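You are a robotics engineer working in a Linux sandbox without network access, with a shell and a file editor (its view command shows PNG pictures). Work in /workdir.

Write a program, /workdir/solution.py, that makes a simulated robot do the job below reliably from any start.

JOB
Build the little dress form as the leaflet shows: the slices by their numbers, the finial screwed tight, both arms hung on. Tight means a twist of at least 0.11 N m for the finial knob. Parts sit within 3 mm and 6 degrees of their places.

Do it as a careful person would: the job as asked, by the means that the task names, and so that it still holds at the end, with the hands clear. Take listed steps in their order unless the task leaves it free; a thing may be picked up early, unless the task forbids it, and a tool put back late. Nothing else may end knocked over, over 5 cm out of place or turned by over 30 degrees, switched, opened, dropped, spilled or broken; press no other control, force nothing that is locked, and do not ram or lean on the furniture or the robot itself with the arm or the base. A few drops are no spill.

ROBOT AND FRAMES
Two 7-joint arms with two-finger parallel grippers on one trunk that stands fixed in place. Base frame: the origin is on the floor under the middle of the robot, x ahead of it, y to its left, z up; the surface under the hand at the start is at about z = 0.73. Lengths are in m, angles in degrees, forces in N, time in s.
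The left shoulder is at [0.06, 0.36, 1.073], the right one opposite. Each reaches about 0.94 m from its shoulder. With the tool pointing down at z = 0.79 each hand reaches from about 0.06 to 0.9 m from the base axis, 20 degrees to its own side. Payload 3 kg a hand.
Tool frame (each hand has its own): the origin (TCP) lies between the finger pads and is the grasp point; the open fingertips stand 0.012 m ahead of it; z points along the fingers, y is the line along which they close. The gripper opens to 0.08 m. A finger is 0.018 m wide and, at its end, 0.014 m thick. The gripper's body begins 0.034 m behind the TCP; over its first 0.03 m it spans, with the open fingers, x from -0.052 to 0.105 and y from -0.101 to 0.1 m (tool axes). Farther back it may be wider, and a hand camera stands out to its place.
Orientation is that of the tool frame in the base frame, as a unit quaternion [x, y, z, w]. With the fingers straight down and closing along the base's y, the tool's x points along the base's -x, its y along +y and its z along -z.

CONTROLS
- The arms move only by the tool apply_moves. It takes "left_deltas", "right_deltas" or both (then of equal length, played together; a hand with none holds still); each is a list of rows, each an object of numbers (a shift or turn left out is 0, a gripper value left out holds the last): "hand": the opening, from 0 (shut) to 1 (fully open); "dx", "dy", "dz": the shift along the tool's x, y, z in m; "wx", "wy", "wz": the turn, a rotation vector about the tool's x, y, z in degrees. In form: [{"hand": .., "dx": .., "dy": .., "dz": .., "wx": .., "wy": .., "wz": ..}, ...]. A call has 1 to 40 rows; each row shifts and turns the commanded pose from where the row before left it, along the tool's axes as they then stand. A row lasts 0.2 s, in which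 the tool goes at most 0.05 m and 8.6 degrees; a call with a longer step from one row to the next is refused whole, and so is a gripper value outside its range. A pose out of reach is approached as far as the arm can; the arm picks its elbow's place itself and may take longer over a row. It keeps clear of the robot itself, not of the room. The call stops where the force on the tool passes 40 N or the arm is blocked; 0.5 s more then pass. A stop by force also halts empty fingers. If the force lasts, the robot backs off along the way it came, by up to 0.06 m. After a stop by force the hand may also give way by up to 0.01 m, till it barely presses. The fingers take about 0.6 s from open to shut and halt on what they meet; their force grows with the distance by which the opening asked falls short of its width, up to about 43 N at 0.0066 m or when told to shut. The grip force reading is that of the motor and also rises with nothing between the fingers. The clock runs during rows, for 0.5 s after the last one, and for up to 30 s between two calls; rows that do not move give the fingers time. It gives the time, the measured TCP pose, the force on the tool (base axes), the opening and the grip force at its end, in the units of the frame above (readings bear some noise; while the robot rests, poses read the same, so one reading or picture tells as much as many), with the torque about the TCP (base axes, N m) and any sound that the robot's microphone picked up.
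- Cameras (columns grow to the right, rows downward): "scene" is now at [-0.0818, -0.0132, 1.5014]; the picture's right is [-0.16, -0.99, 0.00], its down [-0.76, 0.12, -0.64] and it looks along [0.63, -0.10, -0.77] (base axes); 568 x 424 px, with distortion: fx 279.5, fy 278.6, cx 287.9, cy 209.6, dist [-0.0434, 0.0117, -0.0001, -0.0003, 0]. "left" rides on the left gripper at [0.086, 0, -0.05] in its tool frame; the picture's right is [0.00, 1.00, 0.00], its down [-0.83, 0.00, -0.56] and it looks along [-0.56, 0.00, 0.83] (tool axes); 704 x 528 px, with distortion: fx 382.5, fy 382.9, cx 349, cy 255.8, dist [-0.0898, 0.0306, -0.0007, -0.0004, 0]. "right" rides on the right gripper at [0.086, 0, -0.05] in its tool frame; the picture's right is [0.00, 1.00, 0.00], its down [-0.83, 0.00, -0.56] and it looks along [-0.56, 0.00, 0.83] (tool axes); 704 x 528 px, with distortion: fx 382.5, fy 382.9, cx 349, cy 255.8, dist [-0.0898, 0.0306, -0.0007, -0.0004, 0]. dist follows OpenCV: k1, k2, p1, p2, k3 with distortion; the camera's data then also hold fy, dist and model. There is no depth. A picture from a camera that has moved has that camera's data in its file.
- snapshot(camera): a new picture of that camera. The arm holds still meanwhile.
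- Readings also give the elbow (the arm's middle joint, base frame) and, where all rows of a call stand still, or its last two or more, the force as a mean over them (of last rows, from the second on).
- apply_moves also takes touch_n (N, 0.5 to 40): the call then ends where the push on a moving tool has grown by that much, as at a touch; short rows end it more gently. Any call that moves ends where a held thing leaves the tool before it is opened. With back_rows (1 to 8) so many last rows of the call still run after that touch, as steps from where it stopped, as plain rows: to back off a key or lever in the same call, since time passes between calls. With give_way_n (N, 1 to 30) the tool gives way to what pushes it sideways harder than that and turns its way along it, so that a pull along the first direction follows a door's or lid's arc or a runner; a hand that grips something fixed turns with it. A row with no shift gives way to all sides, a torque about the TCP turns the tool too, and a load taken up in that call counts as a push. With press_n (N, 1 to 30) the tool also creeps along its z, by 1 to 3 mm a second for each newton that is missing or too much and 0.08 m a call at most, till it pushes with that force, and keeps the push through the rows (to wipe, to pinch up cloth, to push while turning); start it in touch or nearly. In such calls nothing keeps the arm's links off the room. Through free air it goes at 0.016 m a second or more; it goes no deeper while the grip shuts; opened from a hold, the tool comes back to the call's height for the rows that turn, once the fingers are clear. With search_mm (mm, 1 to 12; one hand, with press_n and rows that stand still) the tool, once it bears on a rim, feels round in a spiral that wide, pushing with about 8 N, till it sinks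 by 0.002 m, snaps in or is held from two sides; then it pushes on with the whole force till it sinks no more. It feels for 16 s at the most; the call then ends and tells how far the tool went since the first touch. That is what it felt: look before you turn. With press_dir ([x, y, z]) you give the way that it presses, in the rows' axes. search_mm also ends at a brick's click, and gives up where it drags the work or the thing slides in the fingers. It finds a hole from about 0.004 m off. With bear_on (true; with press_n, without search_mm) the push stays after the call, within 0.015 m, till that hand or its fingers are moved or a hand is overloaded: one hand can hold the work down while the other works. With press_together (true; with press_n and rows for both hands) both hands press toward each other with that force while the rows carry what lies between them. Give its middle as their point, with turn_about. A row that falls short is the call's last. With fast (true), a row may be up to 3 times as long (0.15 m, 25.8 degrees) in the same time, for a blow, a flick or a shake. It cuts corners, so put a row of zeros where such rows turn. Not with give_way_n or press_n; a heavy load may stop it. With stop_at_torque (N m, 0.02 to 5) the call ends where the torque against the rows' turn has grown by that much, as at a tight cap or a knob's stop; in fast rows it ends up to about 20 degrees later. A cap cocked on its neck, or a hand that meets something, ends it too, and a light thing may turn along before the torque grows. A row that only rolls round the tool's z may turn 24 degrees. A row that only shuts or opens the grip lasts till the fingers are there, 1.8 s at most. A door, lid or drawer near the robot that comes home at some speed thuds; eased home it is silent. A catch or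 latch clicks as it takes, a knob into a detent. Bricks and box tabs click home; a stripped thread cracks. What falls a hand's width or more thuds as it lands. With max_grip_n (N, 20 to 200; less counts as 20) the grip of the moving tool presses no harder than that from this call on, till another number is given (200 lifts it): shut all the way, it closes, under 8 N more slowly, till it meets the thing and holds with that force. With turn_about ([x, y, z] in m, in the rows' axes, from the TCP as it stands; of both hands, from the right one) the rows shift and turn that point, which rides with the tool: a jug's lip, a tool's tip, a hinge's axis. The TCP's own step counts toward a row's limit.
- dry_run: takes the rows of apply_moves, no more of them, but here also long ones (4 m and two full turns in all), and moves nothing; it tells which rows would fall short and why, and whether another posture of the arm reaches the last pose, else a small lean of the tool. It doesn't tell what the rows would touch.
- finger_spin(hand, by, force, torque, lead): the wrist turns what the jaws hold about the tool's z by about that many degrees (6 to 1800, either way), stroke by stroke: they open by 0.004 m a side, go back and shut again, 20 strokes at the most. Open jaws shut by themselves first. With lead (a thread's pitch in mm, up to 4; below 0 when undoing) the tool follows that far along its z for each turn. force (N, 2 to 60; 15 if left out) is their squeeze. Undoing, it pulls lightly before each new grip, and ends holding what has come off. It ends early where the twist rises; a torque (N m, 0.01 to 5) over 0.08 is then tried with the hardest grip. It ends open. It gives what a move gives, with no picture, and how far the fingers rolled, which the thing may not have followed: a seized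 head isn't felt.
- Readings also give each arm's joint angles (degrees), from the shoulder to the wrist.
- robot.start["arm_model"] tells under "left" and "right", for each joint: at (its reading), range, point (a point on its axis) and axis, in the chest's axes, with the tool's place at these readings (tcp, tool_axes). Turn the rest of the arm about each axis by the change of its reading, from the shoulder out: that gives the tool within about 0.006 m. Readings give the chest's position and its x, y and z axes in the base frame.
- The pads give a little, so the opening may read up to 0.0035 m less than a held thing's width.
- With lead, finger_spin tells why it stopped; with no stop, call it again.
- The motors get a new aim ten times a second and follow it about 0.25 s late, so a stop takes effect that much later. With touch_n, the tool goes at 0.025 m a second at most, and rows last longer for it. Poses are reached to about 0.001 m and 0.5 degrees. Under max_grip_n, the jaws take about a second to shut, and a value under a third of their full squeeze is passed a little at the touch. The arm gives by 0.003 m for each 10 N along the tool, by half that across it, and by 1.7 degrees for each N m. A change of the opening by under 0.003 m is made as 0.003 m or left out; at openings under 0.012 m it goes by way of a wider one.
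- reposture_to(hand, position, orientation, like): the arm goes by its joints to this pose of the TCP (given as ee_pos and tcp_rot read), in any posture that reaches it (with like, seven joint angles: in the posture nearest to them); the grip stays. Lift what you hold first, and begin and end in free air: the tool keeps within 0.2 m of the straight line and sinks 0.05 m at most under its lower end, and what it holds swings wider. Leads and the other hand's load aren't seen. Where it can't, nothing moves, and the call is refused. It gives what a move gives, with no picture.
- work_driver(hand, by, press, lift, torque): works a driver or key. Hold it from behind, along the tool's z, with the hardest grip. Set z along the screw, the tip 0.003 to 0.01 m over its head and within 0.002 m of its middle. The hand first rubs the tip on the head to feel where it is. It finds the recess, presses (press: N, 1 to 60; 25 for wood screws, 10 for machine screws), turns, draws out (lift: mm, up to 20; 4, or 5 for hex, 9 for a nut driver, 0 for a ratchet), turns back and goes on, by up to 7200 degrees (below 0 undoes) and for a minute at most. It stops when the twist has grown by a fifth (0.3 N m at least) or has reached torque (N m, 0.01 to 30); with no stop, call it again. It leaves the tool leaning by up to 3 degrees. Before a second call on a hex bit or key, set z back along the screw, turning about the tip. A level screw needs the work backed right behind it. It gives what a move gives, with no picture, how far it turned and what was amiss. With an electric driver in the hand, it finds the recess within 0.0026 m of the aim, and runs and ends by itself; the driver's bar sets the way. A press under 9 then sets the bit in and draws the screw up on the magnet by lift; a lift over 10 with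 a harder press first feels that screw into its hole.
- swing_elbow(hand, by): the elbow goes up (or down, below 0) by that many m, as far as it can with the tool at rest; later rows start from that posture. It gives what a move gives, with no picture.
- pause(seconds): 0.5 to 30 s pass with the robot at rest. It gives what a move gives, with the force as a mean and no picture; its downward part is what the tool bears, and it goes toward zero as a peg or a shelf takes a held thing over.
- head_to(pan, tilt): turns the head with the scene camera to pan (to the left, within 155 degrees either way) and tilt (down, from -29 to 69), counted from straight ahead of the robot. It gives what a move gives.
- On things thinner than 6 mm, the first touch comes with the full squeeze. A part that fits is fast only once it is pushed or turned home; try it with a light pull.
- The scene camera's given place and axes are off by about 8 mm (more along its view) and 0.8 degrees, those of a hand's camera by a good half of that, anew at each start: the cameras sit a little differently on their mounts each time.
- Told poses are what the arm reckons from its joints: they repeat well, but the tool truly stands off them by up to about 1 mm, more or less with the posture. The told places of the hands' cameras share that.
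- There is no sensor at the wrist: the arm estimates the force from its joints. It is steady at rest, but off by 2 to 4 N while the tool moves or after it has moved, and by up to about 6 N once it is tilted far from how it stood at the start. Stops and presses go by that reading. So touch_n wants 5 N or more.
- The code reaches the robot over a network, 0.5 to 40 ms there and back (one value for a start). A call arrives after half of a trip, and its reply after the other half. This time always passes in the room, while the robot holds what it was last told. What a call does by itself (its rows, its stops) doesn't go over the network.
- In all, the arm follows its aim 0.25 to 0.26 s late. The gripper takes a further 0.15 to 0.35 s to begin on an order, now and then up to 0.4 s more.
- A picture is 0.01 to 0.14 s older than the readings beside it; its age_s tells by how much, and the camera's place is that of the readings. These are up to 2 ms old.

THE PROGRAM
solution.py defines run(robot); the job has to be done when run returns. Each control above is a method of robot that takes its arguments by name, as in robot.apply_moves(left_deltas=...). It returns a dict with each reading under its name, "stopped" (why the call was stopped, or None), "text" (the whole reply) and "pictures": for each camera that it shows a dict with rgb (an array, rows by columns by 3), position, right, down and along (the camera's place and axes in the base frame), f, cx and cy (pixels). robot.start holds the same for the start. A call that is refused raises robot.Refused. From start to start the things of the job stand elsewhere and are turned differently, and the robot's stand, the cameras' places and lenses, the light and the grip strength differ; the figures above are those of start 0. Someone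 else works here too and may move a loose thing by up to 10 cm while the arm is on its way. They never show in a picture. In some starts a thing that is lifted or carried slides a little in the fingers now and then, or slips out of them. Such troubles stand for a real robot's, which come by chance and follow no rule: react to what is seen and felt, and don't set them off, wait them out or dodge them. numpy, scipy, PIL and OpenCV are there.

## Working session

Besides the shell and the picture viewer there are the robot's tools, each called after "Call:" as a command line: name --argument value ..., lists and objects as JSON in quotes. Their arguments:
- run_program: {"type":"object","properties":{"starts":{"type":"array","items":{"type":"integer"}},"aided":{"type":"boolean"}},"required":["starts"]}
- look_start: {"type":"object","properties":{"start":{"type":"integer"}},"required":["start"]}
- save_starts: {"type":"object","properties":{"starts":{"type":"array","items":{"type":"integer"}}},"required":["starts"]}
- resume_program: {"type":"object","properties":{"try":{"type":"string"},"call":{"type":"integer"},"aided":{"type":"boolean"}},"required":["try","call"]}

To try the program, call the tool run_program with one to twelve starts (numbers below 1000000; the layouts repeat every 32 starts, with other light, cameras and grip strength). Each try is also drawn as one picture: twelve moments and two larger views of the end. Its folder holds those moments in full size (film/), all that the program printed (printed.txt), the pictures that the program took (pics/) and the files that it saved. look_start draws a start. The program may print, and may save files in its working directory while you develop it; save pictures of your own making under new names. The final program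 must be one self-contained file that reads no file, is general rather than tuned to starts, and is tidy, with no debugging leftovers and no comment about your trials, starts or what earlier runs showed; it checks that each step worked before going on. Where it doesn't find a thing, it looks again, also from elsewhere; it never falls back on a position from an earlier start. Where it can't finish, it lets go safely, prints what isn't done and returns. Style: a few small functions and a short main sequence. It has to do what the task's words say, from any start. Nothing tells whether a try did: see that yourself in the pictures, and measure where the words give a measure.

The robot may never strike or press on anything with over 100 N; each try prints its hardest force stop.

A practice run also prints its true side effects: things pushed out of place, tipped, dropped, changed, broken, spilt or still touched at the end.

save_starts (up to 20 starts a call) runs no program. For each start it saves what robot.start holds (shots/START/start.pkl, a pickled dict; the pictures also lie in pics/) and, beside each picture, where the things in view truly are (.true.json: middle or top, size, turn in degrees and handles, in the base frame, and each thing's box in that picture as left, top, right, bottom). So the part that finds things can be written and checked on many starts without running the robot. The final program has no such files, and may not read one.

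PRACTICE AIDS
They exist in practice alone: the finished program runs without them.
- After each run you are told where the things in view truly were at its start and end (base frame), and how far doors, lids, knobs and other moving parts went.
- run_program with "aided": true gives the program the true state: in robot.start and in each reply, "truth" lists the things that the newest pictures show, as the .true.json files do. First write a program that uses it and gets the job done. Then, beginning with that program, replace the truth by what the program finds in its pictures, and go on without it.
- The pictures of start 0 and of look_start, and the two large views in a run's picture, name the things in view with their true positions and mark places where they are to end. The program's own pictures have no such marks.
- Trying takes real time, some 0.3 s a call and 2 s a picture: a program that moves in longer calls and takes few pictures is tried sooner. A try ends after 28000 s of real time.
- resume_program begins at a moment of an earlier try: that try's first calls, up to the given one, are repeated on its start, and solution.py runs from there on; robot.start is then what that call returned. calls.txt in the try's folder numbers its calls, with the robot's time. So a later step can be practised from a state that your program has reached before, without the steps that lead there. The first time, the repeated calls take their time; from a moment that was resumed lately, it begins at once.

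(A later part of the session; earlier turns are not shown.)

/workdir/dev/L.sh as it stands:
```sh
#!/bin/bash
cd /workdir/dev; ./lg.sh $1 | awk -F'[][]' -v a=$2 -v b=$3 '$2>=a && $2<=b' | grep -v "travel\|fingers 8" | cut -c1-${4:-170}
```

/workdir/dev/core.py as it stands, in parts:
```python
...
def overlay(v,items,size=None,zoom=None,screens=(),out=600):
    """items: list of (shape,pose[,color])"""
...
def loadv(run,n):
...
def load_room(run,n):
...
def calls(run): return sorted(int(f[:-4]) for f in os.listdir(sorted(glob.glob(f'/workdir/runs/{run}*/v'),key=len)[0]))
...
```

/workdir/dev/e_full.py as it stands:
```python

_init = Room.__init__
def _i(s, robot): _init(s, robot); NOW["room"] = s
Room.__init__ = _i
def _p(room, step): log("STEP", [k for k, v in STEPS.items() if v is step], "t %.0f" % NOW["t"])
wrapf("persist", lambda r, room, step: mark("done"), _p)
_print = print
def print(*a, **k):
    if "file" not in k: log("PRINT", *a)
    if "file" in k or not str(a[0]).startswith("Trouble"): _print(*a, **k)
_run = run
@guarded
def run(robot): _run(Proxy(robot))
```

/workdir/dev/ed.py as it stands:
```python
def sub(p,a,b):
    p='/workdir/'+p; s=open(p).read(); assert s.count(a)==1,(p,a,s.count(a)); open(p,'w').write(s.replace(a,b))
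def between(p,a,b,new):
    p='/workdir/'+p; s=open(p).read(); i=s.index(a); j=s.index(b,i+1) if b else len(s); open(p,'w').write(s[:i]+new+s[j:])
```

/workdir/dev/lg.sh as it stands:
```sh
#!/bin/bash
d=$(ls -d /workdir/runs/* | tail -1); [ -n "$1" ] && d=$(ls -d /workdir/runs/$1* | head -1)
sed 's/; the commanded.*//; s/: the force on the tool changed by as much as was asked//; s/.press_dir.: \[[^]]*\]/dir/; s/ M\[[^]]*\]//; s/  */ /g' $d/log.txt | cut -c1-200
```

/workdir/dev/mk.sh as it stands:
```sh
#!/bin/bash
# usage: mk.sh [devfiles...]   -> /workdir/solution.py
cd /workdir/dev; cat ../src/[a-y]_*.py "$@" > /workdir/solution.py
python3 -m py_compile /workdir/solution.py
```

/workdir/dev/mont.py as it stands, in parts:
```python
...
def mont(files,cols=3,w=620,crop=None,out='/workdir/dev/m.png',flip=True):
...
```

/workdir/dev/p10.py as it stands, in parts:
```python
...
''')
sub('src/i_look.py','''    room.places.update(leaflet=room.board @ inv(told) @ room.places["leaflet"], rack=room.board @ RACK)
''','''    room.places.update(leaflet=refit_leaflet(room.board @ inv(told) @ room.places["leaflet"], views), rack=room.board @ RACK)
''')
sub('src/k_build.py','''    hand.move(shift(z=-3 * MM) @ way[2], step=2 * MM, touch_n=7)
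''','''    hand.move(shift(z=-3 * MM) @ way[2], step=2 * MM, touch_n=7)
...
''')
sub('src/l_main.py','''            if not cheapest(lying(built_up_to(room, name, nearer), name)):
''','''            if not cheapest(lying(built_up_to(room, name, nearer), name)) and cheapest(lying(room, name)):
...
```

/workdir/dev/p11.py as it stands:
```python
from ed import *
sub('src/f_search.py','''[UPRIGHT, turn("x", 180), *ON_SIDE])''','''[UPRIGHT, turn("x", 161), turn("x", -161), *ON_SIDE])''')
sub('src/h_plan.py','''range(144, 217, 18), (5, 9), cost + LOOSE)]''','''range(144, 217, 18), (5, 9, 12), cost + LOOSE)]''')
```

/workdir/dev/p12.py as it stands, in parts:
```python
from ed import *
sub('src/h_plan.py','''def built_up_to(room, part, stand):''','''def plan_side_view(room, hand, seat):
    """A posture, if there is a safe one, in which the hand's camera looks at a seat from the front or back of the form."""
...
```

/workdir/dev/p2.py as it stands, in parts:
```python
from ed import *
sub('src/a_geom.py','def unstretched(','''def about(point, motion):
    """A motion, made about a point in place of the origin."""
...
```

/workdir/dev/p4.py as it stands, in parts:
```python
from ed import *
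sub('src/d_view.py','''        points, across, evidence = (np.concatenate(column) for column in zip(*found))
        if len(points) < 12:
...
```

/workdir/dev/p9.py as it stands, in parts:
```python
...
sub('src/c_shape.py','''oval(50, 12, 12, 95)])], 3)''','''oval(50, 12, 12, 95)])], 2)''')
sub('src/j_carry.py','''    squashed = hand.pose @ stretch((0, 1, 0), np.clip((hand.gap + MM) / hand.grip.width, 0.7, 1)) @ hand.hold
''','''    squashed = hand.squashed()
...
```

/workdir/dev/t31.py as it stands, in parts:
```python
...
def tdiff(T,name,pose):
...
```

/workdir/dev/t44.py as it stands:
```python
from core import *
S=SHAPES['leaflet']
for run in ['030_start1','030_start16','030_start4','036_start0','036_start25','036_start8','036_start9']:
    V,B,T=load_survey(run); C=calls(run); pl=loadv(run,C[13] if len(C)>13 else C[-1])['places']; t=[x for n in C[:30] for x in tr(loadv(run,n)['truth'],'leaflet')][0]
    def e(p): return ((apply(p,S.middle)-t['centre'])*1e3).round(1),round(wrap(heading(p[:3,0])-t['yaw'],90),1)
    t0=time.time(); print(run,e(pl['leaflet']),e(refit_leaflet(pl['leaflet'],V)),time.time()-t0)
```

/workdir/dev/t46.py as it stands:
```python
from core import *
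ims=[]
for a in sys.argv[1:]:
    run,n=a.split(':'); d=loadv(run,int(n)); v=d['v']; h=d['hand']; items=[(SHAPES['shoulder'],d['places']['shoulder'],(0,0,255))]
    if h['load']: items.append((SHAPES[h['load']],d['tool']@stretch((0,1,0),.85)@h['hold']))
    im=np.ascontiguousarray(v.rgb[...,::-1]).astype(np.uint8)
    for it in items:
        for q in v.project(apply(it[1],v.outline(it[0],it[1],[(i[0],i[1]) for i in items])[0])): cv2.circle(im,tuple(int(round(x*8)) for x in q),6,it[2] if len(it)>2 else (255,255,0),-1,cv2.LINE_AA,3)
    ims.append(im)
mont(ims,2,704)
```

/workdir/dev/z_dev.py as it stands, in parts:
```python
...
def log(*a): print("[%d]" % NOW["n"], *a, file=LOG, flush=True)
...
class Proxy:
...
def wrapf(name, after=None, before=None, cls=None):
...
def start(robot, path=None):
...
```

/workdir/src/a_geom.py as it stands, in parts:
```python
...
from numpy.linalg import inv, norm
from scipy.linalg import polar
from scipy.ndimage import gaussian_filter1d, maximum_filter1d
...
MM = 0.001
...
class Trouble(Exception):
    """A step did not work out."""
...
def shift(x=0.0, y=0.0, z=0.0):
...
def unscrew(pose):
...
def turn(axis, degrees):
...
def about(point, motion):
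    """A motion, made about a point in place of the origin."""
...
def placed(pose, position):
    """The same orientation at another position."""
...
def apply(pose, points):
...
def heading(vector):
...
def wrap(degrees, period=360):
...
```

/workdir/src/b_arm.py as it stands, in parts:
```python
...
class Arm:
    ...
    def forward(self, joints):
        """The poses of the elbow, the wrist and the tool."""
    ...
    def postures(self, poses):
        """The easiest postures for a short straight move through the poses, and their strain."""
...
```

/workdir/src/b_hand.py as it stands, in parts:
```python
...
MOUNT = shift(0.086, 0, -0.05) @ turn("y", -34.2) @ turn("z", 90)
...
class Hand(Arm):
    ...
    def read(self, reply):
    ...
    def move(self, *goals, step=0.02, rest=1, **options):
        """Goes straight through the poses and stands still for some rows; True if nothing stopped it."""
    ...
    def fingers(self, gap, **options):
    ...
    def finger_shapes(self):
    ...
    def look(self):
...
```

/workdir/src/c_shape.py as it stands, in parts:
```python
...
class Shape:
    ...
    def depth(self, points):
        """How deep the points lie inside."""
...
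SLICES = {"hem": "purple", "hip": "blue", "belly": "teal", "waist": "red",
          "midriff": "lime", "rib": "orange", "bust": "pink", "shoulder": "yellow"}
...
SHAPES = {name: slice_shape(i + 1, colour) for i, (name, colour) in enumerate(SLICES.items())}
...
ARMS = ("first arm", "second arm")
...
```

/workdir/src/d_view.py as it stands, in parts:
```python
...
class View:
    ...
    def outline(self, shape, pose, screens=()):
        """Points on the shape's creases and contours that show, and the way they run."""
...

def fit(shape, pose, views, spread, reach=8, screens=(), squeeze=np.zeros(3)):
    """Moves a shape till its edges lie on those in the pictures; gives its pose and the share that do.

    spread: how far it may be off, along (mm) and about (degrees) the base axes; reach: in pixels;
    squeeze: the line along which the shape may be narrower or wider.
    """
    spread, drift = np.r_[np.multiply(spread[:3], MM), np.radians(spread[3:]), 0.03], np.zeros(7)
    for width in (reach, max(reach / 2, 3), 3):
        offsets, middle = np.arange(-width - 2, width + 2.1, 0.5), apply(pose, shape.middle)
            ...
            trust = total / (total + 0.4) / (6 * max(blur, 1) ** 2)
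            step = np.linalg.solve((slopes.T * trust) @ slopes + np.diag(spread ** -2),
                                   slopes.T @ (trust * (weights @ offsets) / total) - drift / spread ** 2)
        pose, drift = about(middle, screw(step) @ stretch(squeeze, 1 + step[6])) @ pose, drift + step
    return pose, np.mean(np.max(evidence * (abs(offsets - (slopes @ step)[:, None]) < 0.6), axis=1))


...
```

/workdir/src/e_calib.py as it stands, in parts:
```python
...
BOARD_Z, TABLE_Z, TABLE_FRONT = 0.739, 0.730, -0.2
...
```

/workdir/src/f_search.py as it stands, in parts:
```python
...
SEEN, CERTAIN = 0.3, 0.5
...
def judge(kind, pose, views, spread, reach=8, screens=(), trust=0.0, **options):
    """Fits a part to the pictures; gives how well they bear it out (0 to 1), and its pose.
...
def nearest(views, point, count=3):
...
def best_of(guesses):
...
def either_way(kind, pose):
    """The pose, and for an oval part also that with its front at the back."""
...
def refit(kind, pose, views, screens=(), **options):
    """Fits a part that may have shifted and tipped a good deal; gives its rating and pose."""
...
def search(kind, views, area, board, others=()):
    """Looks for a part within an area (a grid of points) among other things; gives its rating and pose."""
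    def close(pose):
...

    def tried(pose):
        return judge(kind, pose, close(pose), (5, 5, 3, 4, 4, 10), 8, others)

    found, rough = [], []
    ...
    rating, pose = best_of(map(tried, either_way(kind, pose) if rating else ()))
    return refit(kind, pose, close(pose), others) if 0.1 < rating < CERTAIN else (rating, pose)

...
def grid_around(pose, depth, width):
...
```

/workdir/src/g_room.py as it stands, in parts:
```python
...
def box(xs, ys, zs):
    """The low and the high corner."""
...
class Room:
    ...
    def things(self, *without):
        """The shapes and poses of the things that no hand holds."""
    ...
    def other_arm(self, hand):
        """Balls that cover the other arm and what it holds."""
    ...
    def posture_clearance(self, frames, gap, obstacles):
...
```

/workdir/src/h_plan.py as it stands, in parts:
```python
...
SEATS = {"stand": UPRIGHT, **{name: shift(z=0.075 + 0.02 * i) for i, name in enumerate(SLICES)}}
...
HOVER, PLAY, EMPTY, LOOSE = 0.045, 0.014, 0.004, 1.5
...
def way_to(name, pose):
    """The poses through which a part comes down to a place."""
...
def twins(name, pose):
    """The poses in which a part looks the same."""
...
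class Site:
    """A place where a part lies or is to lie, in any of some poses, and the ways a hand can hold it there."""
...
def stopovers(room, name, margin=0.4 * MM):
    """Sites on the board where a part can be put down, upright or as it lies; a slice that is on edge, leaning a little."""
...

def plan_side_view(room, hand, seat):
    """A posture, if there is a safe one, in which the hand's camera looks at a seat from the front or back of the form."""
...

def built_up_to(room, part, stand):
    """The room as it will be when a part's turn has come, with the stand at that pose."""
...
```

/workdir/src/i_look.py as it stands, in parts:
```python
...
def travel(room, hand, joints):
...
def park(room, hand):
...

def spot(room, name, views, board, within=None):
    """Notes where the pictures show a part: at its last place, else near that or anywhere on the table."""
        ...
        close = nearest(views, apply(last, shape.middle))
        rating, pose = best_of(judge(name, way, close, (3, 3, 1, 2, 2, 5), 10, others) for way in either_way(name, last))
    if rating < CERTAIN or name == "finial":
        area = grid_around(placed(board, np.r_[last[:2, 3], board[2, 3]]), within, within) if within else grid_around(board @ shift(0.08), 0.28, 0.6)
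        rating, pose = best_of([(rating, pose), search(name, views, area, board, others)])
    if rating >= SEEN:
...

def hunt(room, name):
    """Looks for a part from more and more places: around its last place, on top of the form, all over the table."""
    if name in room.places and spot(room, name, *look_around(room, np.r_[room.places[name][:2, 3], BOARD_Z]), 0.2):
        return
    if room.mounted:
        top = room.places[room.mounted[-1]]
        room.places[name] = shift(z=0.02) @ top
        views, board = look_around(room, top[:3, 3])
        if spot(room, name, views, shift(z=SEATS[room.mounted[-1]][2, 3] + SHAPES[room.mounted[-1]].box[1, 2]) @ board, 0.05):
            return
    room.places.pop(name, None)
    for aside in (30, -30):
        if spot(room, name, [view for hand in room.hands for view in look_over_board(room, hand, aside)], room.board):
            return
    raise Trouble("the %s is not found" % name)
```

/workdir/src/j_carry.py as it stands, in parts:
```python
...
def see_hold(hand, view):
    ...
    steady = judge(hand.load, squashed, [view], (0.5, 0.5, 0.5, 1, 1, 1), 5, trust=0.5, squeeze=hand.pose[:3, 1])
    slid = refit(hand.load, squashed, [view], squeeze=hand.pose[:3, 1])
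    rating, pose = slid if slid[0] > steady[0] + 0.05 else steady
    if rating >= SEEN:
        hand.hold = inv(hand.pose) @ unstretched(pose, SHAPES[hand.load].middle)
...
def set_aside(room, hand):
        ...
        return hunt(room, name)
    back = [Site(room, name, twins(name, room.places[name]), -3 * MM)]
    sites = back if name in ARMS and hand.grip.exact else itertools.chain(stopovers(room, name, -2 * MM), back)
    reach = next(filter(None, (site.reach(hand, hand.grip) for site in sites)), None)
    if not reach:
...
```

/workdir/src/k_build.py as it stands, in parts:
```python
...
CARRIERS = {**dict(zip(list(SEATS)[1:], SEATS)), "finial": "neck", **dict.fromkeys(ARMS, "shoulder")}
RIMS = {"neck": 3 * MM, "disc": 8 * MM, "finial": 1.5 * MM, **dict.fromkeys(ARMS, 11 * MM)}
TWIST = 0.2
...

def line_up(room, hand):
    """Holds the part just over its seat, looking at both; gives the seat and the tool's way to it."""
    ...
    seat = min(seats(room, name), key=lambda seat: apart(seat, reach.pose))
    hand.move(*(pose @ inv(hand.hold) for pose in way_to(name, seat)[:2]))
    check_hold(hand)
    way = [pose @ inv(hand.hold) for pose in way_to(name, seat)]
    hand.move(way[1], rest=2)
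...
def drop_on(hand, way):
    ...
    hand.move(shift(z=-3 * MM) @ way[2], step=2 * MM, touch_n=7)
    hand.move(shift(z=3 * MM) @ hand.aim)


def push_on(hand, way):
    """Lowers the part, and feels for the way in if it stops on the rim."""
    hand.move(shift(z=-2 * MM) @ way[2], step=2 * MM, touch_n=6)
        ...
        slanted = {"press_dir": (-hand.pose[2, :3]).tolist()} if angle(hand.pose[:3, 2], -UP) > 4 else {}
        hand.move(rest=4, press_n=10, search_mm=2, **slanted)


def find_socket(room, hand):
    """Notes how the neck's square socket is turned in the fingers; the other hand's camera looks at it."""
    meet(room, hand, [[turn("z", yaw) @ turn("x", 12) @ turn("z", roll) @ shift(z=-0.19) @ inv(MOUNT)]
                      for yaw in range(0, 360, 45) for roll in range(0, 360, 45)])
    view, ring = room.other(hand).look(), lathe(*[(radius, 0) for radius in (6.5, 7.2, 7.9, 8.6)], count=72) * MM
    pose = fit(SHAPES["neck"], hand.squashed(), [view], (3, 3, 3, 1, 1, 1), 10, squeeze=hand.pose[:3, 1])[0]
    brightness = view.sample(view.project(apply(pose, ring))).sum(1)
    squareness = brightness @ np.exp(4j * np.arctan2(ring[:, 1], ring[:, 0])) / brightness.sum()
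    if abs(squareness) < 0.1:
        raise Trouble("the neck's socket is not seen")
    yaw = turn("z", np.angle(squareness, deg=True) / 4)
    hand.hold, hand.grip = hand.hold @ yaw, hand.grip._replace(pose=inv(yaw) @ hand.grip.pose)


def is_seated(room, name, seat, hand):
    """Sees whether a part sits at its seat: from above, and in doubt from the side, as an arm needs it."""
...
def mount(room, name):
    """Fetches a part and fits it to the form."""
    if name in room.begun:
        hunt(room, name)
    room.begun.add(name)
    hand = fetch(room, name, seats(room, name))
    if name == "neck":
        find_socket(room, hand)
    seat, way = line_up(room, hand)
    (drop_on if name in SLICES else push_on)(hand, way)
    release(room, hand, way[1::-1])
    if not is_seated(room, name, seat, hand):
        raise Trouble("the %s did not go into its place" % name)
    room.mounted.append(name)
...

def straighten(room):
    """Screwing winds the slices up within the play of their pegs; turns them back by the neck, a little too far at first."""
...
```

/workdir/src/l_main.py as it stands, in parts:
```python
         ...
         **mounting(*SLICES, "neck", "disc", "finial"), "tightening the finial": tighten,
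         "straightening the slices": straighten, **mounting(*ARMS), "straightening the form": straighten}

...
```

```bash
cd /workdir/dev; cat > p13.py <<'E'
from ed import *
between('src/h_plan.py','def plan_side_view(','def built_up_to(','''def side_views(room, hand, seat):
    """The safe postures in which the hand's camera looks at a seat from the form's front or back, the best first."""
    obstacles, options = np.r_[room.obstacles(), room.other_arm(hand)], []
    for side, aside, roll in itertools.product((90, -90), (0, 15, -15, 30, -30), range(0, 360, 30)):
        camera = seat @ turn("z", side + aside) @ turn("y", 98) @ turn("z", roll) @ shift(z=-0.29)
        joints, strain = hand.postures([camera @ inv(MOUNT)])
        if joints is not None and room.posture_clearance(hand.forward(joints[0]), 0.08, obstacles) > 0.035:
            options.append((strain + abs(aside) / 10, joints[0]))
    return [joints for _, joints in sorted(options, key=lambda option: option[0])]


''')
sub('src/a_geom.py','from scipy.linalg import polar','from scipy.linalg import block_diag, polar')
sub('src/d_view.py','''reach=8, screens=(), squeeze=np.zeros(3)):''','''reach=8, screens=(), squeeze=np.zeros(3), axes=np.eye(3)):''')
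sub('src/d_view.py','''along (mm) and about (degrees) the base axes; reach''','''along (mm) and about (degrees) the axes; reach''')
sub('src/d_view.py','''    spread, drift = np.r_[np.multiply(spread[:3], MM), np.radians(spread[3:]), 0.03], np.zeros(7)
''','''    stiff = block_diag(axes, axes, 1) / np.r_[np.multiply(spread[:3], MM), np.radians(spread[3:]), 0.03]
    prior, drift = stiff @ stiff.T, np.zeros(7)
''')
sub('src/d_view.py','''            step = np.linalg.solve((slopes.T * trust) @ slopes + np.diag(spread ** -2),
                                   slopes.T @ (trust * (weights @ offsets) / total) - drift / spread ** 2)
''','''            step = np.linalg.solve((slopes.T * trust) @ slopes + prior,
                                   slopes.T @ (trust * (weights @ offsets) / total) - prior @ drift)
''')
sub('src/j_carry.py','''    slid = refit(hand.load, squashed, [view], squeeze=hand.pose[:3, 1])
    rating, pose = slid if slid[0] > steady[0] + 0.05 else steady
''','''    end_on = hand.load in ARMS and hand.grip.exact
    slid = steady if end_on and steady[0] >= SEEN else refit(hand.load, squashed, [view], squeeze=hand.pose[:3, 1])
    rating, pose = slid if slid[0] > steady[0] + 0.05 else steady
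''')
sub('src/j_carry.py','''    back = [Site(room, name, twins(name, room.places[name]), -3 * MM)]
    sites = back if name in ARMS and hand.grip.exact else itertools.chain(stopovers(room, name, -2 * MM), back)
''','''    if name in ARMS and hand.grip.exact:
        room.places[name] = room.board @ HOLDERS[name]
    back, elsewhere = [Site(room, name, twins(name, room.places[name]), -3 * MM)], stopovers(room, name, -2 * MM)
    sites = itertools.chain(back, elsewhere) if name in ARMS and hand.grip.exact else itertools.chain(elsewhere, back)
''')
sub('src/k_build.py','''**dict.fromkeys(ARMS, 11 * MM)}''','''**dict.fromkeys(ARMS, 6.5 * MM)}''')
sub('src/k_build.py','''def line_up(room, hand):''','''def see_from_side(room, hand):
    """Notes how the arm sits in the fingers, as the other hand's camera sees it beside the shoulder."""
    view, shoulder, axes = room.other(hand).look(), room.places["shoulder"], room.places["shoulder"][:3, :3]
    view.screens += hand.finger_shapes()
    held = best_of(judge(hand.load, hand.pose @ turn("y", tilt) @ hand.hold, [view], (4, 0.3, 4, 0.5, 5, 0.5), 16,
                         room.things(), 0.5, axes=axes) for tilt in (0, -8, 8, -16, 16))
    seen = judge("shoulder", shoulder, [view], (2, 0.3, 2, 0.1, 0.1, 0.1), 12, room.things("shoulder"), 0.5, axes=axes)
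    if min(held[0], seen[0]) >= SEEN:
        hand.hold = inv(hand.pose) @ shoulder @ inv(seen[1]) @ held[1]


def watch(room, hand, seat):
    """Brings an arm over its seat under the eye of the other hand, since it hides its peg from its own."""
    other = room.other(hand)
    for joints in side_views(room, other, seat)[:8]:
        with contextlib.suppress(Trouble):
            travel(room, other, joints)
            break
    for pose in way_to(hand.load, seat)[:2]:
        hand.move(pose @ inv(hand.hold))
        see_from_side(room, hand)
    park(room, other)


def line_up(room, hand):''')
sub('src/k_build.py','''    hand.move(*(pose @ inv(hand.hold) for pose in way_to(name, seat)[:2]))
    check_hold(hand)
''','''    if name in ARMS:
        watch(room, hand, seat)
    else:
        hand.move(*(pose @ inv(hand.hold) for pose in way_to(name, seat)[:2]))
        check_hold(hand)
''')
sub('src/k_build.py','''    hand.move(shift(z=3 * MM) @ hand.aim)
''','''    return hand.move(shift(z=3 * MM) @ hand.aim)
''')
sub('src/k_build.py','''    """Lowers the part, and feels for the way in if it stops on the rim."""''','''    """Lowers the part, and feels for the way in if it stops on the rim; True if it went in."""''')
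sub('src/k_build.py','''search_mm=2, **slanted)
''','''search_mm=2, **slanted)
    return (hand.pose - way[2])[2, 3] <= RIMS[hand.load]


def fit_on(room, hand):
    """Puts the held part on the form and lets go; gives its seat."""
    for _ in range(3):
        if hand.load == "neck":
            find_socket(room, hand)
        seat, way = line_up(room, hand)
        if hand.load in SLICES:
            drop_on(hand, way)
        if hand.load in SLICES or push_on(hand, way):
            release(room, hand, way[1::-1])
            return seat
        hand.move(*way[1::-1])
    raise Trouble("the %s does not find its way in" % hand.load)
''')
sub('src/k_build.py','''    return hand.move(shift(z=3 * MM) @ hand.aim)
''','''    hand.move(shift(z=3 * MM) @ hand.aim)
''')
sub('src/k_build.py','''    if name in room.begun:
        hunt(room, name)
    room.begun.add(name)
    hand = fetch(room, name, seats(room, name))
    if name == "neck":
        find_socket(room, hand)
    seat, way = line_up(room, hand)
    (drop_on if name in SLICES else push_on)(hand, way)
    release(room, hand, way[1::-1])
    if not is_seated(room, name, seat, hand):
''','''    if name in room.begun:
        hunt(room, name)
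    room.begun.add(name)
    if name in ARMS:
        straighten(room)
    hand = fetch(room, name, seats(room, name))
    if not is_seated(room, name, fit_on(room, hand), hand):
''')
between('src/k_build.py','def straighten(room):',None,'''def slack(room, hand, yaws):
    """The shift and the turn that would bring the shoulder squarely over the stand; None if it is there."""
    sight(room, "shoulder", hand.look(), yaws)
    stand, shoulder = room.places["stand"], room.places["shoulder"]
    way, twist = (stand - shoulder)[:3, 3] * (1, 1, 0), wrap(heading(stand[:3, 0]) - heading(shoulder[:3, 0]))
    return (way, twist) if norm(way) > 1.2 * MM or abs(twist) > 1.2 else None


def straighten(room):
    """The slices shift and wind up within the play of their pegs; brings them back in line by the neck."""
    hand, grip, pose, _, _ = come_over(room, "neck")
    error = slack(room, hand, range(-20, 21, 5))
    if error:
        straddle(hand, grip, [step @ grip.pose for step in way_to("neck", placed(pose, seats(room, "neck")[0][:3, 3]))])
        hand.fingers(0, max_grip_n=20)
        for _ in range(5):
            (way, twist), axis, start = error, room.places["shoulder"][:3, 3], hand.aim
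            # Turned too far and back, a wound-up stack shares the turn out among its joints.
            yaws = np.r_[0:abs(twist) + 13:3, abs(twist) + np.r_[12:-1:-3]] if abs(twist) > 6 else [abs(twist)]
            hand.move(*(shift(*way) @ about(axis, turn("z", np.sign(twist) * yaw)) @ start for yaw in yaws))
            room.places["shoulder"] = shift(*way) @ room.places["shoulder"] @ turn("z", twist)
            error = slack(room, hand, (-5, 0, 5))
            if not error:
                break
        hand.fingers(grip.width + PLAY)
        hand.move(shift(z=HOVER) @ hand.pose, step=0.01)
    if error and abs(error[1]) > 3:
        raise Trouble("the slices stay twisted")
''')
sub('src/l_main.py','''         "straightening the slices": straighten, **mounting(*ARMS), "straightening the form": straighten}''','''         **mounting(*ARMS), "straightening the form": straighten}''')
E
python3 p13.py; cat > t48.py <<'E'
from t31 import *
run='037_start6'; C=[n for n in calls(run) if 523<n<=559]; D=[loadv(run,n) for n in C]; R=load_room(run,523); V=[d['v'] for d in D]; T=[t for d in D for t in d['truth']]
R.places.pop('first arm'); t0=time.time()
r,P=search('first arm',V,grid_around(R.board@shift(.08),.28,.6),R.board,R.things('first arm')); print(r,tdiff(T,'first arm',P),time.time()-t0)
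S=SHAPES['first arm']; W=nearest(V,apply(P,S.middle))
print([(len(v.outline(S,P)[0]),len(v.outline(S,P,R.things('first arm'))[0])) for v in W])
print([(np.mean(o.depth(apply(inv(p),apply(P,S.sparse)))>.001)).round(2) for o,p in R.things('first arm')])
d=loadv(run,515); e=loadv(run,512) if 512 in calls(run) else d
print([n for n in calls(run) if 500<n<525])
mont([overlay(v,[(S,P)],screens=R.things('first arm'),out=400) for v in W]+[np.ascontiguousarray(loadv(run,n)['v'].rgb[...,::-1]).astype(np.uint8) for n in calls(run) if 507<n<516],3,480)
E
python3 t48.py
```

```text
0.7055095827888589 23.4/-33/151 27.999755382537842
[(247, 24), (255, 19), (207, 24)]
[np.float64(0.0), np.float64(0.0), np.float64(0.0), np.float64(0.14), np.float64(0.0), np.float64(0.0), np.float64(0.0), np.float64(0.0), np.float64(0.0), np.float64(0.0), np.float64(0.0), np.float64(0.0), np.float64(0.0), np.float64(0.0), np.float64(0.0)]
[508, 515, 520, 523]Traceback (most recent call last):
  File "/workdir/dev/t48.py", line 10, in <module>
    mont([overlay(v,[(S,P)],screens=R.things('first arm'),out=400) for v in W]+[np.ascontiguousarray(loadv(run,n)['v'].rgb[...,::-1]).astype(np.uint8) for n in calls(run) if 507<n<516],3,480)
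    ~~~~^^^^^^^^^^^^^^^^^^^^^^^^^^^^^^^^^^^^^^^^^^^^^^^^^^^^^^^^^^^^^^^^^^^^^^^^^^^^^^^^^^^^^^^^^^^^^^^^^^^^^^^^^^^^^^^^^^^^^^^^^^^^^^^^^^^^^^^^^^^^^^^^^^^^^^^^^^^^^^^^^^^^^^^^^^^^^^^^^^^^^^^
  File "/workdir/dev/mont.py", line 12, in mont
    cv2.imwrite(out,np.vstack([np.hstack(T[i:i+cols]) for i in range(0,len(T),cols)]))
                               ~~~~~~~~~^^^^^^^^^^^^^
    return _nx.concatenate(arrs, 1, dtype=dtype, casting=casting)
           ~~~~~~~~~~~~~~~^^^^^^^^^^^^^^^^^^^^^^^^^^^^^^^^^^^^^^^
ValueError: all the input array dimensions except for the concatenation axis must match exactly, but along dimension 0, the array at index 0 has size 360 and the array at index 2 has size 480
```

View /workdir/dev/m.png

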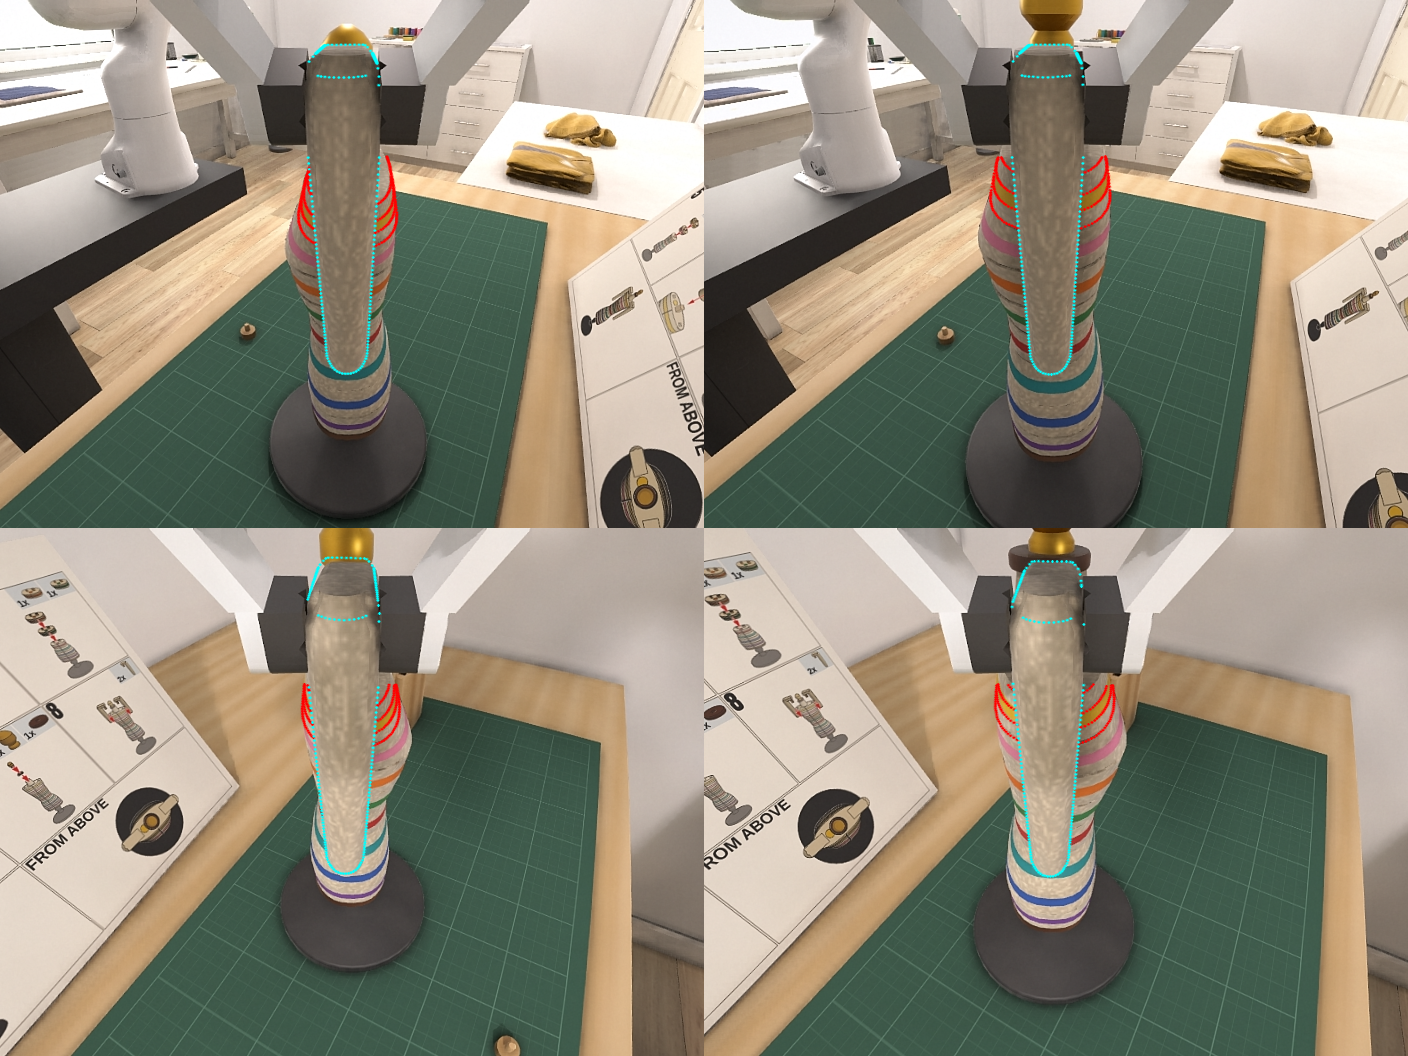

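```bash
cd /workdir/dev; cat > p14.py <<'E'
from ed import *
sub('src/d_view.py','''    return pose, np.mean(np.max(evidence * (abs(offsets - (slopes @ step)[:, None]) < 0.6), axis=1))
''','''    exposure = min(1, max(len(points) for points, _, _ in found) * shape.spacing / (2 * shape.radius))
    return pose, exposure ** 2 * np.mean(np.max(evidence * (abs(offsets - (slopes @ step)[:, None]) < 0.6), axis=1))
''')
sub('src/i_look.py','''        rating, pose = best_of(judge(name, way, close, (3, 3, 1, 2, 2, 5), 10, others) for way in either_way(name, last))
''','''        rating, pose = best_of(judge(name, way, close, (3, 3, 1, 2, 2, 5), 10, others) for way in either_way(name, last))
        if rating < CERTAIN and aloft(last):
            rating, pose = best_of([(rating, pose), refit(name, last, close, others)])
''')
sub('src/i_look.py','''def spot(room, name, views, board, within=None):''','''def aloft(pose):
    return pose[2, 3] > BOARD_Z + 0.06


def spot(room, name, views, board, within=None):''')
between('src/i_look.py','def hunt(room, name):',None,'''def hunt(room, name):
    """Looks for a part from more and more places: at and under its last place, on top of the form, all over the table."""
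    last = room.places.get(name)
    if last is not None:
        for point in (apply(last, SHAPES[name].middle), np.r_[last[:2, 3], BOARD_Z])[not aloft(last):]:
            if spot(room, name, *look_around(room, point), 0.2):
                return
    if room.mounted and name not in ARMS:
        top = room.places[room.mounted[-1]]
        room.places[name] = shift(z=0.02) @ top
        views, board = look_around(room, top[:3, 3])
        if spot(room, name, views, shift(z=SEATS[room.mounted[-1]][2, 3] + SHAPES[room.mounted[-1]].box[1, 2]) @ board, 0.05):
            return
    room.places.pop(name, None)
    for aside in (30, -30):
        if spot(room, name, [view for hand in room.hands for view in look_over_board(room, hand, aside)], room.board):
            return
    raise Trouble("the %s is not found" % name)
''')
E
python3 p14.py; python3 t44.py | cut -c1-150; sed -i '$d' t48.py; python3 t48.py; cat > t49.py <<'E'
from core import *
# exposure in recorded views
import collections
M=collections.defaultdict(list)
for run in ['037_start3','037_start10','037_start25']:
    for n in calls(run)[11:]:
        d=loadv(run,n); h=d['hand']; v=d['v']; R=load_room(run,n)
        if h['load']:
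            S=SHAPES[h['load']]; P=d['tool']@h['hold']; M['held '+h['load']].append(len(v.outline(S,P)[0])*S.spacing/2/S.radius)
            c=CARRIERS.get(h['load'])
            if c and norm((P-d['places'][c])[:2,3])<.07: S2=SHAPES[c]; M['under '+h['load']].append(len(v.outline(S2,d['places'][c],[(S,P)]+R.things(c))[0])*S2.spacing/2/S2.radius)
for k in M: print(k,np.round(M[k],1))
E
python3 t49.py
```

```text
030_start1 (array([-2.6,  1.8, -0.4]), np.float64(0.6)) (array([ 1.1,  0.1, -0.3]), np.float64(0.4)) 0.25817370414733887
030_start16 (array([-4. ,  0.4, -2.7]), np.float64(-0.1)) (array([ 1.8,  1.3, -0.2]), np.float64(-0.1)) 0.22817230224609375
030_start4 (array([-3.9,  9.4, -6.8]), np.float64(0.6)) (array([ 1.4,  0.2, -0.6]), np.float64(0.2)) 0.22336411476135254
036_start0 (array([-0.7, -0.4, -0.9]), np.float64(0.2)) (array([ 1. , -0.1, -0.6]), np.float64(0.7)) 0.2339329719543457
036_start25 (array([-0.3, -0.5, -1.7]), np.float64(-0.6)) (array([ 0.9, -0.3, -0.7]), np.float64(-0.3)) 0.22904300689697266
036_start8 (array([-26.5,   2. ,  -4.7]), np.float64(1.5)) (array([ 2.4, -0. , -0.4]), np.float64(0.4)) 0.41036224365234375
036_start9 (array([-2.6, -3.1, -2.6]), np.float64(0.7)) (array([ 2.4, -0.4, -0.6]), np.float64(0.1)) 0.3630092144012451
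0.6224291772111163 22.5/-12/151 28.999674558639526
[(232, 80), (253, 43)]
[np.float64(0.0), np.float64(0.0), np.float64(0.0), np.float64(0.14), np.float64(0.0), np.float64(0.0), np.float64(0.0), np.float64(0.0), np.float64(0.0), np.float64(0.0), np.float64(0.0), np.float64(0.0), np.float64(0.0), np.float64(0.0), np.float64(0.0)]
[508, 515, 520, 523]
held stand [3.8 3.9 4.1 4.1]
held hem [5.6 3.2 3.2 5.7 5.7 5.7 5.2 5.1 5.7 5.7 5.7 5.7 5.7 5.7]
under hem [3.7 3.2 3.3 3.  3.4 3.1]
held hip [5.6 5.6 5.6 5.8 5.8 5.8 5.7 5.7 5.7]
under hip [5.2 4.2 4.5 3.9 5.3 4.4]
held belly [5.4 5.3 5.3 5.3 5.3 5.3 5.5 5.4 5.4]
under belly [4.5 3.1 5.6 4.5 5.1 3.6]
held waist [5.6 5.6 5.6 5.7 5.6 5.7 5.6 5.6 5.6]
under waist [6.4 4.9 6.6 3.9 5.2 3.9]
held midriff [5.4 5.4 5.4 5.4 5.5 5.4 5.  5.  5. ]
under midriff [5.8 4.4 6.  4.5 5.  3.5]
held rib [5.3 5.3 5.2 5.3 5.3 5.3 5.3 5.3 5.3]
under rib [4.4 3.6 4.9 3.8 4.8 3.8]
held bust [5.4 5.4 5.4 5.3 5.3 5.3 5.5 5.5 5.5]
under bust [3.8 3.3 4.8 3.6 4.4 3.6]
held shoulder [4.7 4.7 4.7 4.8 4.8 4.8 4.8 4.9 4.8]
under shoulder [2.9 3.  3.3 3.2 3.5 2.9]
held neck [2.5 2.5 2.5 2.5 2.5 2.5 2.5 2.6 2.6]
under neck [6.8 5.1 6.9 6.2 6.7 5.5]
held disc [2.8 2.9 2.9 2.8 2.7 2.7 2.8 2.8 2.8]
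under disc [4.1 3.7 4.1 3.7 4.1 3.7]
held finial [3.6 3.6 3.7 3.8 3.7 3.7 3.  3.  2.8 2.9 2.8]
under finial [2.1 2.  1.5 2.  2.1 2.2]
held first arm [2.  2.3 2.5 2.  2.1 2.1 2.  2.  2. ]
under first arm [2.5 2.2 1.2 1.1 2.  1.3]
held second arm [2.  2.1 2.1 2.  2.  2.  2.  2.  2. ]
under second arm [1.9 1.3 2.2 2.  2.7 2. ]
```

```bash
cd /workdir/dev; cat > p15.py <<'E'
from ed import *
sub('src/f_search.py','''    def tried(pose):
        return judge(kind, pose, close(pose), (5, 5, 3, 4, 4, 10), 8, others)
''','''    def possible(rating, pose):
        inside = [np.mean(shape.depth(apply(inv(place) @ pose, SHAPES[kind].sparse)) > MM) for shape, place in others]
        return rating * (max(inside, default=0) < 0.05), pose

    def tried(pose):
        return possible(*judge(kind, pose, close(pose), (5, 5, 3, 4, 4, 10), 8, others))
''')
sub('src/f_search.py','''    return refit(kind, pose, close(pose), others) if 0.1 < rating < CERTAIN else (rating, pose)''','''    return possible(*refit(kind, pose, close(pose), others)) if 0.1 < rating < CERTAIN else (rating, pose)''')
E
python3 p15.py; python3 t48.py | head -2
cat >> z_dev.py <<'E'
wrapf("slack", lambda r, *a: log("SLACK", r and ((r[0] * 1e3).round(1), round(r[1], 1))))
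wrapf("see_from_side", lambda r, room, h: log("  sidehold", (unscrew(h.hold @ h.grip.pose) * [1e3, 1e3, 1e3, 57.3, 57.3, 57.3]).round(2)))
E
cat > e8.py <<'E'

@guarded
def run(robot):
    if robot.start["time"] == 0: return _run(Proxy(robot))
    path, first = open("/workdir/dev/resume.txt").read().split("\n")[:2]
    robot, room = start(robot, "/workdir/runs/" + path)
    for step in list(STEPS)[list(STEPS).index(first):]: persist(room, STEPS[step])
    persist(room, stand_clear)
E
printf '037_start2/state_456.pkl\nmounting the first arm\n' > resume.txt; ./mk.sh z_dev.py e_full.py e8.py; grep -n "^456\|^457" ../runs/037_start2/calls.txt | cut -c1-120
```

```text
0.35446820477772495 53.6/-170/58 31.806675672531128
[(155, 76), (252, 19), (184, 72)]
456:456 820.4 s snapshot
457:457 826.5 s apply_moves
```

Call:
resume_program --try "037_start2" --call 456 --aided true

```text
start 2: the program ran to its end; ended at 1068 s after 127 calls; force stops 0; side effects: none; picture: runs/038_start2/film.png
truly, at the start (base frame, m): dress form stand middle [0.714, 0.043, 0.78], turned -63.0 degrees; hem slice middle [0.737, -0.112, 0.753], turned 154.0 degrees; hip slice middle [0.462, 0.389, 0.753], turned 113.0 degrees; belly slice middle [0.641, -0.241, 0.753], turned -177.0 degrees; waist slice middle [0.748, 0.244, 0.753], turned -68.0 degrees; midriff slice middle [0.561, -0.122, 0.753], turned -71.0 degrees; rib slice middle [0.731, 0.436, 0.753], turned 115.0 degrees; bust slice middle [0.63, 0.254, 0.753], turned -161.0 degrees; shoulder slice middle [0.53, -0.253, 0.754], turned -104.0 degrees; form neck middle [0.632, 0.374, 0.759], turned 173.0 degrees; neck disc middle [0.51, 0.09, 0.749], turned -90.0 degrees; form arm middle [0.725, -0.315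, 0.797], turned -90.0 degrees; form arm middle [0.725, -0.215, 0.797], turned 90.0 degrees; finial knob middle [0.464, 0.046, 0.75], turned -108.0 degrees; green work board middle [0.625, 0.09, 0.782], turned -90.0 degrees
truly, at the end (base frame, m): dress form stand middle [0.664, 0.031, 0.78], turned -63.0 degrees; hem slice middle [0.665, 0.032, 0.828], turned -63.0 degrees; hip slice middle [0.665, 0.032, 0.848], turned -65.0 degrees; belly slice middle [0.664, 0.032, 0.868], turned -65.0 degrees; waist slice middle [0.662, 0.031, 0.888], turned -64.0 degrees; midriff slice middle [0.66, 0.03, 0.908], turned -64.0 degrees; rib slice middle [0.659, 0.029, 0.927], turned -63.0 degrees; bust slice middle [0.66, 0.029, 0.947], turned -62.0 degrees; shoulder slice middle [0.663, 0.03, 0.968], turned -63.0 degrees; form neck middle [0.664, 0.03, 0.993], turned 115.0 degrees; neck disc middle [0.664, 0.031, 1.002], turned -111.0 degrees; form arm middle [0.641, 0.075, 0.936], turned 114.0 degrees; form arm middle [0.686, -0.013, 0.936], turned -63.0 degrees; finial knob middle [0.664, 0.03, 1.019], turned -151.0 degrees
```

```bash
cd /workdir/dev; ./L.sh 038_start2 456 600 150 | grep -v "^\S* fingers\|apply_moves stopped in row\|judge shoulder 0.[01]\|arm 0.[012]\|move [lr] {}" | awk '{k=$1$2$3; if (k!=p) print; p=k}'; python3 fin.py 038
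```

```text
[456] STEP ['mounting the first arm'] t 0
[464] judge shoulder 0.51 [-1.7 2.94 -0.87 -0. 0.04 0.15] T [-0.6 0.6 -0.4] yaw -0.1 tilt 0.0/0
[464] SLACK (array([ 0.5, -3.8, -0. ]), np.float64(14.7))
[467] move r {'touch_n': 8} err [-0.3 -0.42 -0.56 -0.21 0.04 -0.28] F[-0.1 -0.9 0.9] gap 44.2/0
[471] judge shoulder 0.70 [-0.66 0.26 0.42 0.01 0.02 2.49] T [-0.6 0.2 -1.1] yaw -1.0 tilt 0.0/0
[471] SLACK None
[473] TAKE first arm right w22 tilt -22 cost 1.16
[480] judge first arm 0.88 [ 1.08 -1.11 -0.52 -1.76 0. -0.29] T [ 0.4 -0.7 -1.5] yaw 0.0 tilt 3.6/3
[483] move r {'touch_n': 8} err [ 0.08 -0.25 0.08 0.29 0.01 0.19] F[-0.3 0.6 2.2] gap 35.8/0
[487] judge first arm 0.75 [ 0.58 0.29 -0.13 0.67 -0.34 -0.47] T [-0.2 -1. -1.1] yaw -0.5 tilt 3.0/2
[487] hold [-0.09 0.36 0.14 -0.06 0.89 0.75]
[492] judge first arm 0.58 [-0.01 -0.15 0.02 -0. 0.01 -0.12] T [-0.3 -0.2 -2.2] yaw -0.1 tilt 1.1/2
[492] hold [ 0.03 0.35 0.08 -0.03 0.89 0.86]
[492] judge shoulder 0.42 [-0.36 -0.7 0.14 0. -0. -1.58] T [ 0. -0.5 0. ] yaw 0.2 tilt 0.0/0
[498] judge first arm 0.69 [ 0.32 -0.61 0.68 -0.44 -0.21 -0.02] T [-0.2 -0.5 -0.5] yaw 0.3 tilt 0.7/1
[498] judge shoulder 0.61 [-0.01 0.04 0.73 -0.01 0.01 0. ] T [ 0. -0.5 0.8] yaw 0.2 tilt 0.0/0
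[498] sidehold [ 0.32 0.35 -0.1 0.13 1.49 0.91]
[501] judge first arm 0.67 [ 0.2 -0.23 1.17 -0.27 -0.23 0.08] T [ 0.1 -0.8 -0.7] yaw 0.3 tilt 0.4/0
[501] judge shoulder 0.57 [-0.01 0.02 0.73 -0.01 0.01 0. ] T [ 0. -0.5 0.8] yaw 0.2 tilt 0.0/0
[501] sidehold [ 0.2 0.33 -0.57 0.2 1.83 0.81]
[506] move r {'touch_n': 6} err [ 0.96 -0.93 5.46 0.32 0.05 0.06] F[ 1.1 -1.8 1.2] gap 17.0/23
[506] HEIGHT [ 1. -0.9 3.5]
[512] refit first arm 0.73 s 1.000 [ 0.06 2.73 -0.73 3.02 0.69 0.3 ] T [ 0.3 0.2 -1.3] yaw -0.5 tilt 3.1/3
[512] SEATED first arm True
[512] MARK done real 1292
[512] STEP ['mounting the second arm'] t 947
[519] judge shoulder 0.37 [ 0.12 0.25 0.29 -0.03 -0. 8.7 ] T [ 0.1 -0.2 0.3] yaw -2.1 tilt 0.0/0
[519] SLACK None
[519] TAKE second arm right w22 tilt -22 cost 0.85
[527] judge second arm 0.78 [-0.23 1.07 -0.47 1.88 0.44 0.06] T [-0.2 0.3 -1.5] yaw 0.2 tilt 3.6/3
[530] move r {'touch_n': 8} err [ 0.34 0.56 -0.32 -0.17 0.01 0.01] F[-0.6 0.7 -0.4] gap 35.8/0
[534] judge second arm 0.58 [-0.36 -0.17 -0.35 -0.59 0.32 -0.36] T [-1.2 0.9 -1. ] yaw -0.2 tilt 3.0/3
[534] hold [ 0.24 0.39 0.04 -0.14 0.41 0.46]
[540] judge second arm 0.34 [-0.28 0.11 -0.5 -0.36 -0.01 -0.26] T [ 0.6 -0.3 0.6] yaw 1.3 tilt 0.2/3
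[540] hold [0.86 0.23 0.39 0.08 0.08 0.65]
[540] judge shoulder 0.58 [-0.42 0.08 -0.74 -0. 0. -0.02] T [ 0. 0.3 -0.2] yaw -0.1 tilt 0.0/0
[546] judge second arm 0.62 [-0.52 0.89 -1.09 2.67 1.34 0.04] T [0.2 0.6 0.2] yaw 1.8 tilt 3.2/3
[546] judge shoulder 0.58 [-0.14 0.31 0.71 -0. -0.01 0. ] T [-0.1 0.6 0.5] yaw -0.1 tilt 0.0/0
[546] sidehold [-0.08 0.17 2.28 0.18 3.13 0.59]
[549] judge second arm 0.60 [-0.31 0.46 0.56 -0.18 -0.11 0.01] T [-0.2 0.8 -0.1] yaw 1.8 tilt 0.4/0
[549] judge shoulder 0.60 [-0.13 0.27 0.7 0. -0.01 0. ] T [-0.1 0.5 0.5] yaw -0.1 tilt 0.0/0
[549] sidehold [0.35 0.08 2.28 0.16 2.92 0.59]
[554] move r {'touch_n': 6} err [-0.2 0.56 2.59 0.14 -0.01 -0.03] F[-0.2 -0.8 4.7] gap 16.6/23
[554] HEIGHT [-0.2 0.6 0.6]
[561] refit second arm 0.72 s 1.000 [-0.34 0.11 -0.55 -0.8 -0.8 -0.19] T [ 0.8 0.6 -1.4] yaw 1.7 tilt 1.1/1
[561] SEATED second arm True
[561] MARK done real 1379
[561] STEP ['straightening the form'] t 1030
[569] judge shoulder 0.50 [-0.03 0.66 0.68 0.02 0.03 6.55] T [-0. -0. 0.5] yaw -0.6 tilt 0.0/0
[569] SLACK (array([ 0.1, -1. , -0. ]), np.float64(-1.3))
[572] move l {'touch_n': 8} err [-0.24 0.46 -0.46 -0.12 -0.01 0.14] F[0.3 1.4 1. ] gap 43.5/0
[576] judge shoulder 0.54 [0.52 0.98 0.19 0.06 0.02 5.4 ] T [ 0.6 0.9 -0.2] yaw -0.1 tilt 0.1/0
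[576] SLACK None
[578] MARK done real 1412
[578] STEP [] t 1058
[583] MARK done real 1416
038_start2 hem 0.5/+0.0 hip 0.5/-2.0 bel 1.0/-2.0 wai 1.3/-1.0 mid 1.4/-1.0 rib 1.4/+0.0 bus 0.5/+1.0 sho 1.0/+0.0 nec 1.0 fin 1.4
```

```bash
cd /workdir/dev; ./L.sh 038_start2 519 519 150 | grep "judge shoulder 0.[3-9]"; python3 t46.py 038_start2:501 038_start2:549 038_start2:519 038_start2:576
```

```text
[519] judge shoulder 0.37 [ 0.12 0.25 0.29 -0.03 -0. 8.7 ] T [ 0.1 -0.2 0.3] yaw -2.1 tilt 0.0/0
[519] judge shoulder 0.58 [ 0.51 0.61 0.42 -0.02 0.03 5.45] T [0.5 0.1 0.5] yaw -0.3 tilt 0.0/0
[519] judge shoulder 0.58 [ 0.45 0.68 0.47 -0.02 0.04 0.55] T [0.5 0.2 0.5] yaw -0.2 tilt 0.0/0
[519] judge shoulder 0.60 [ 0.4 0.74 0.52 -0.01 0.04 -4.34] T [0.4 0.2 0.6] yaw -0.1 tilt 0.0/0
```

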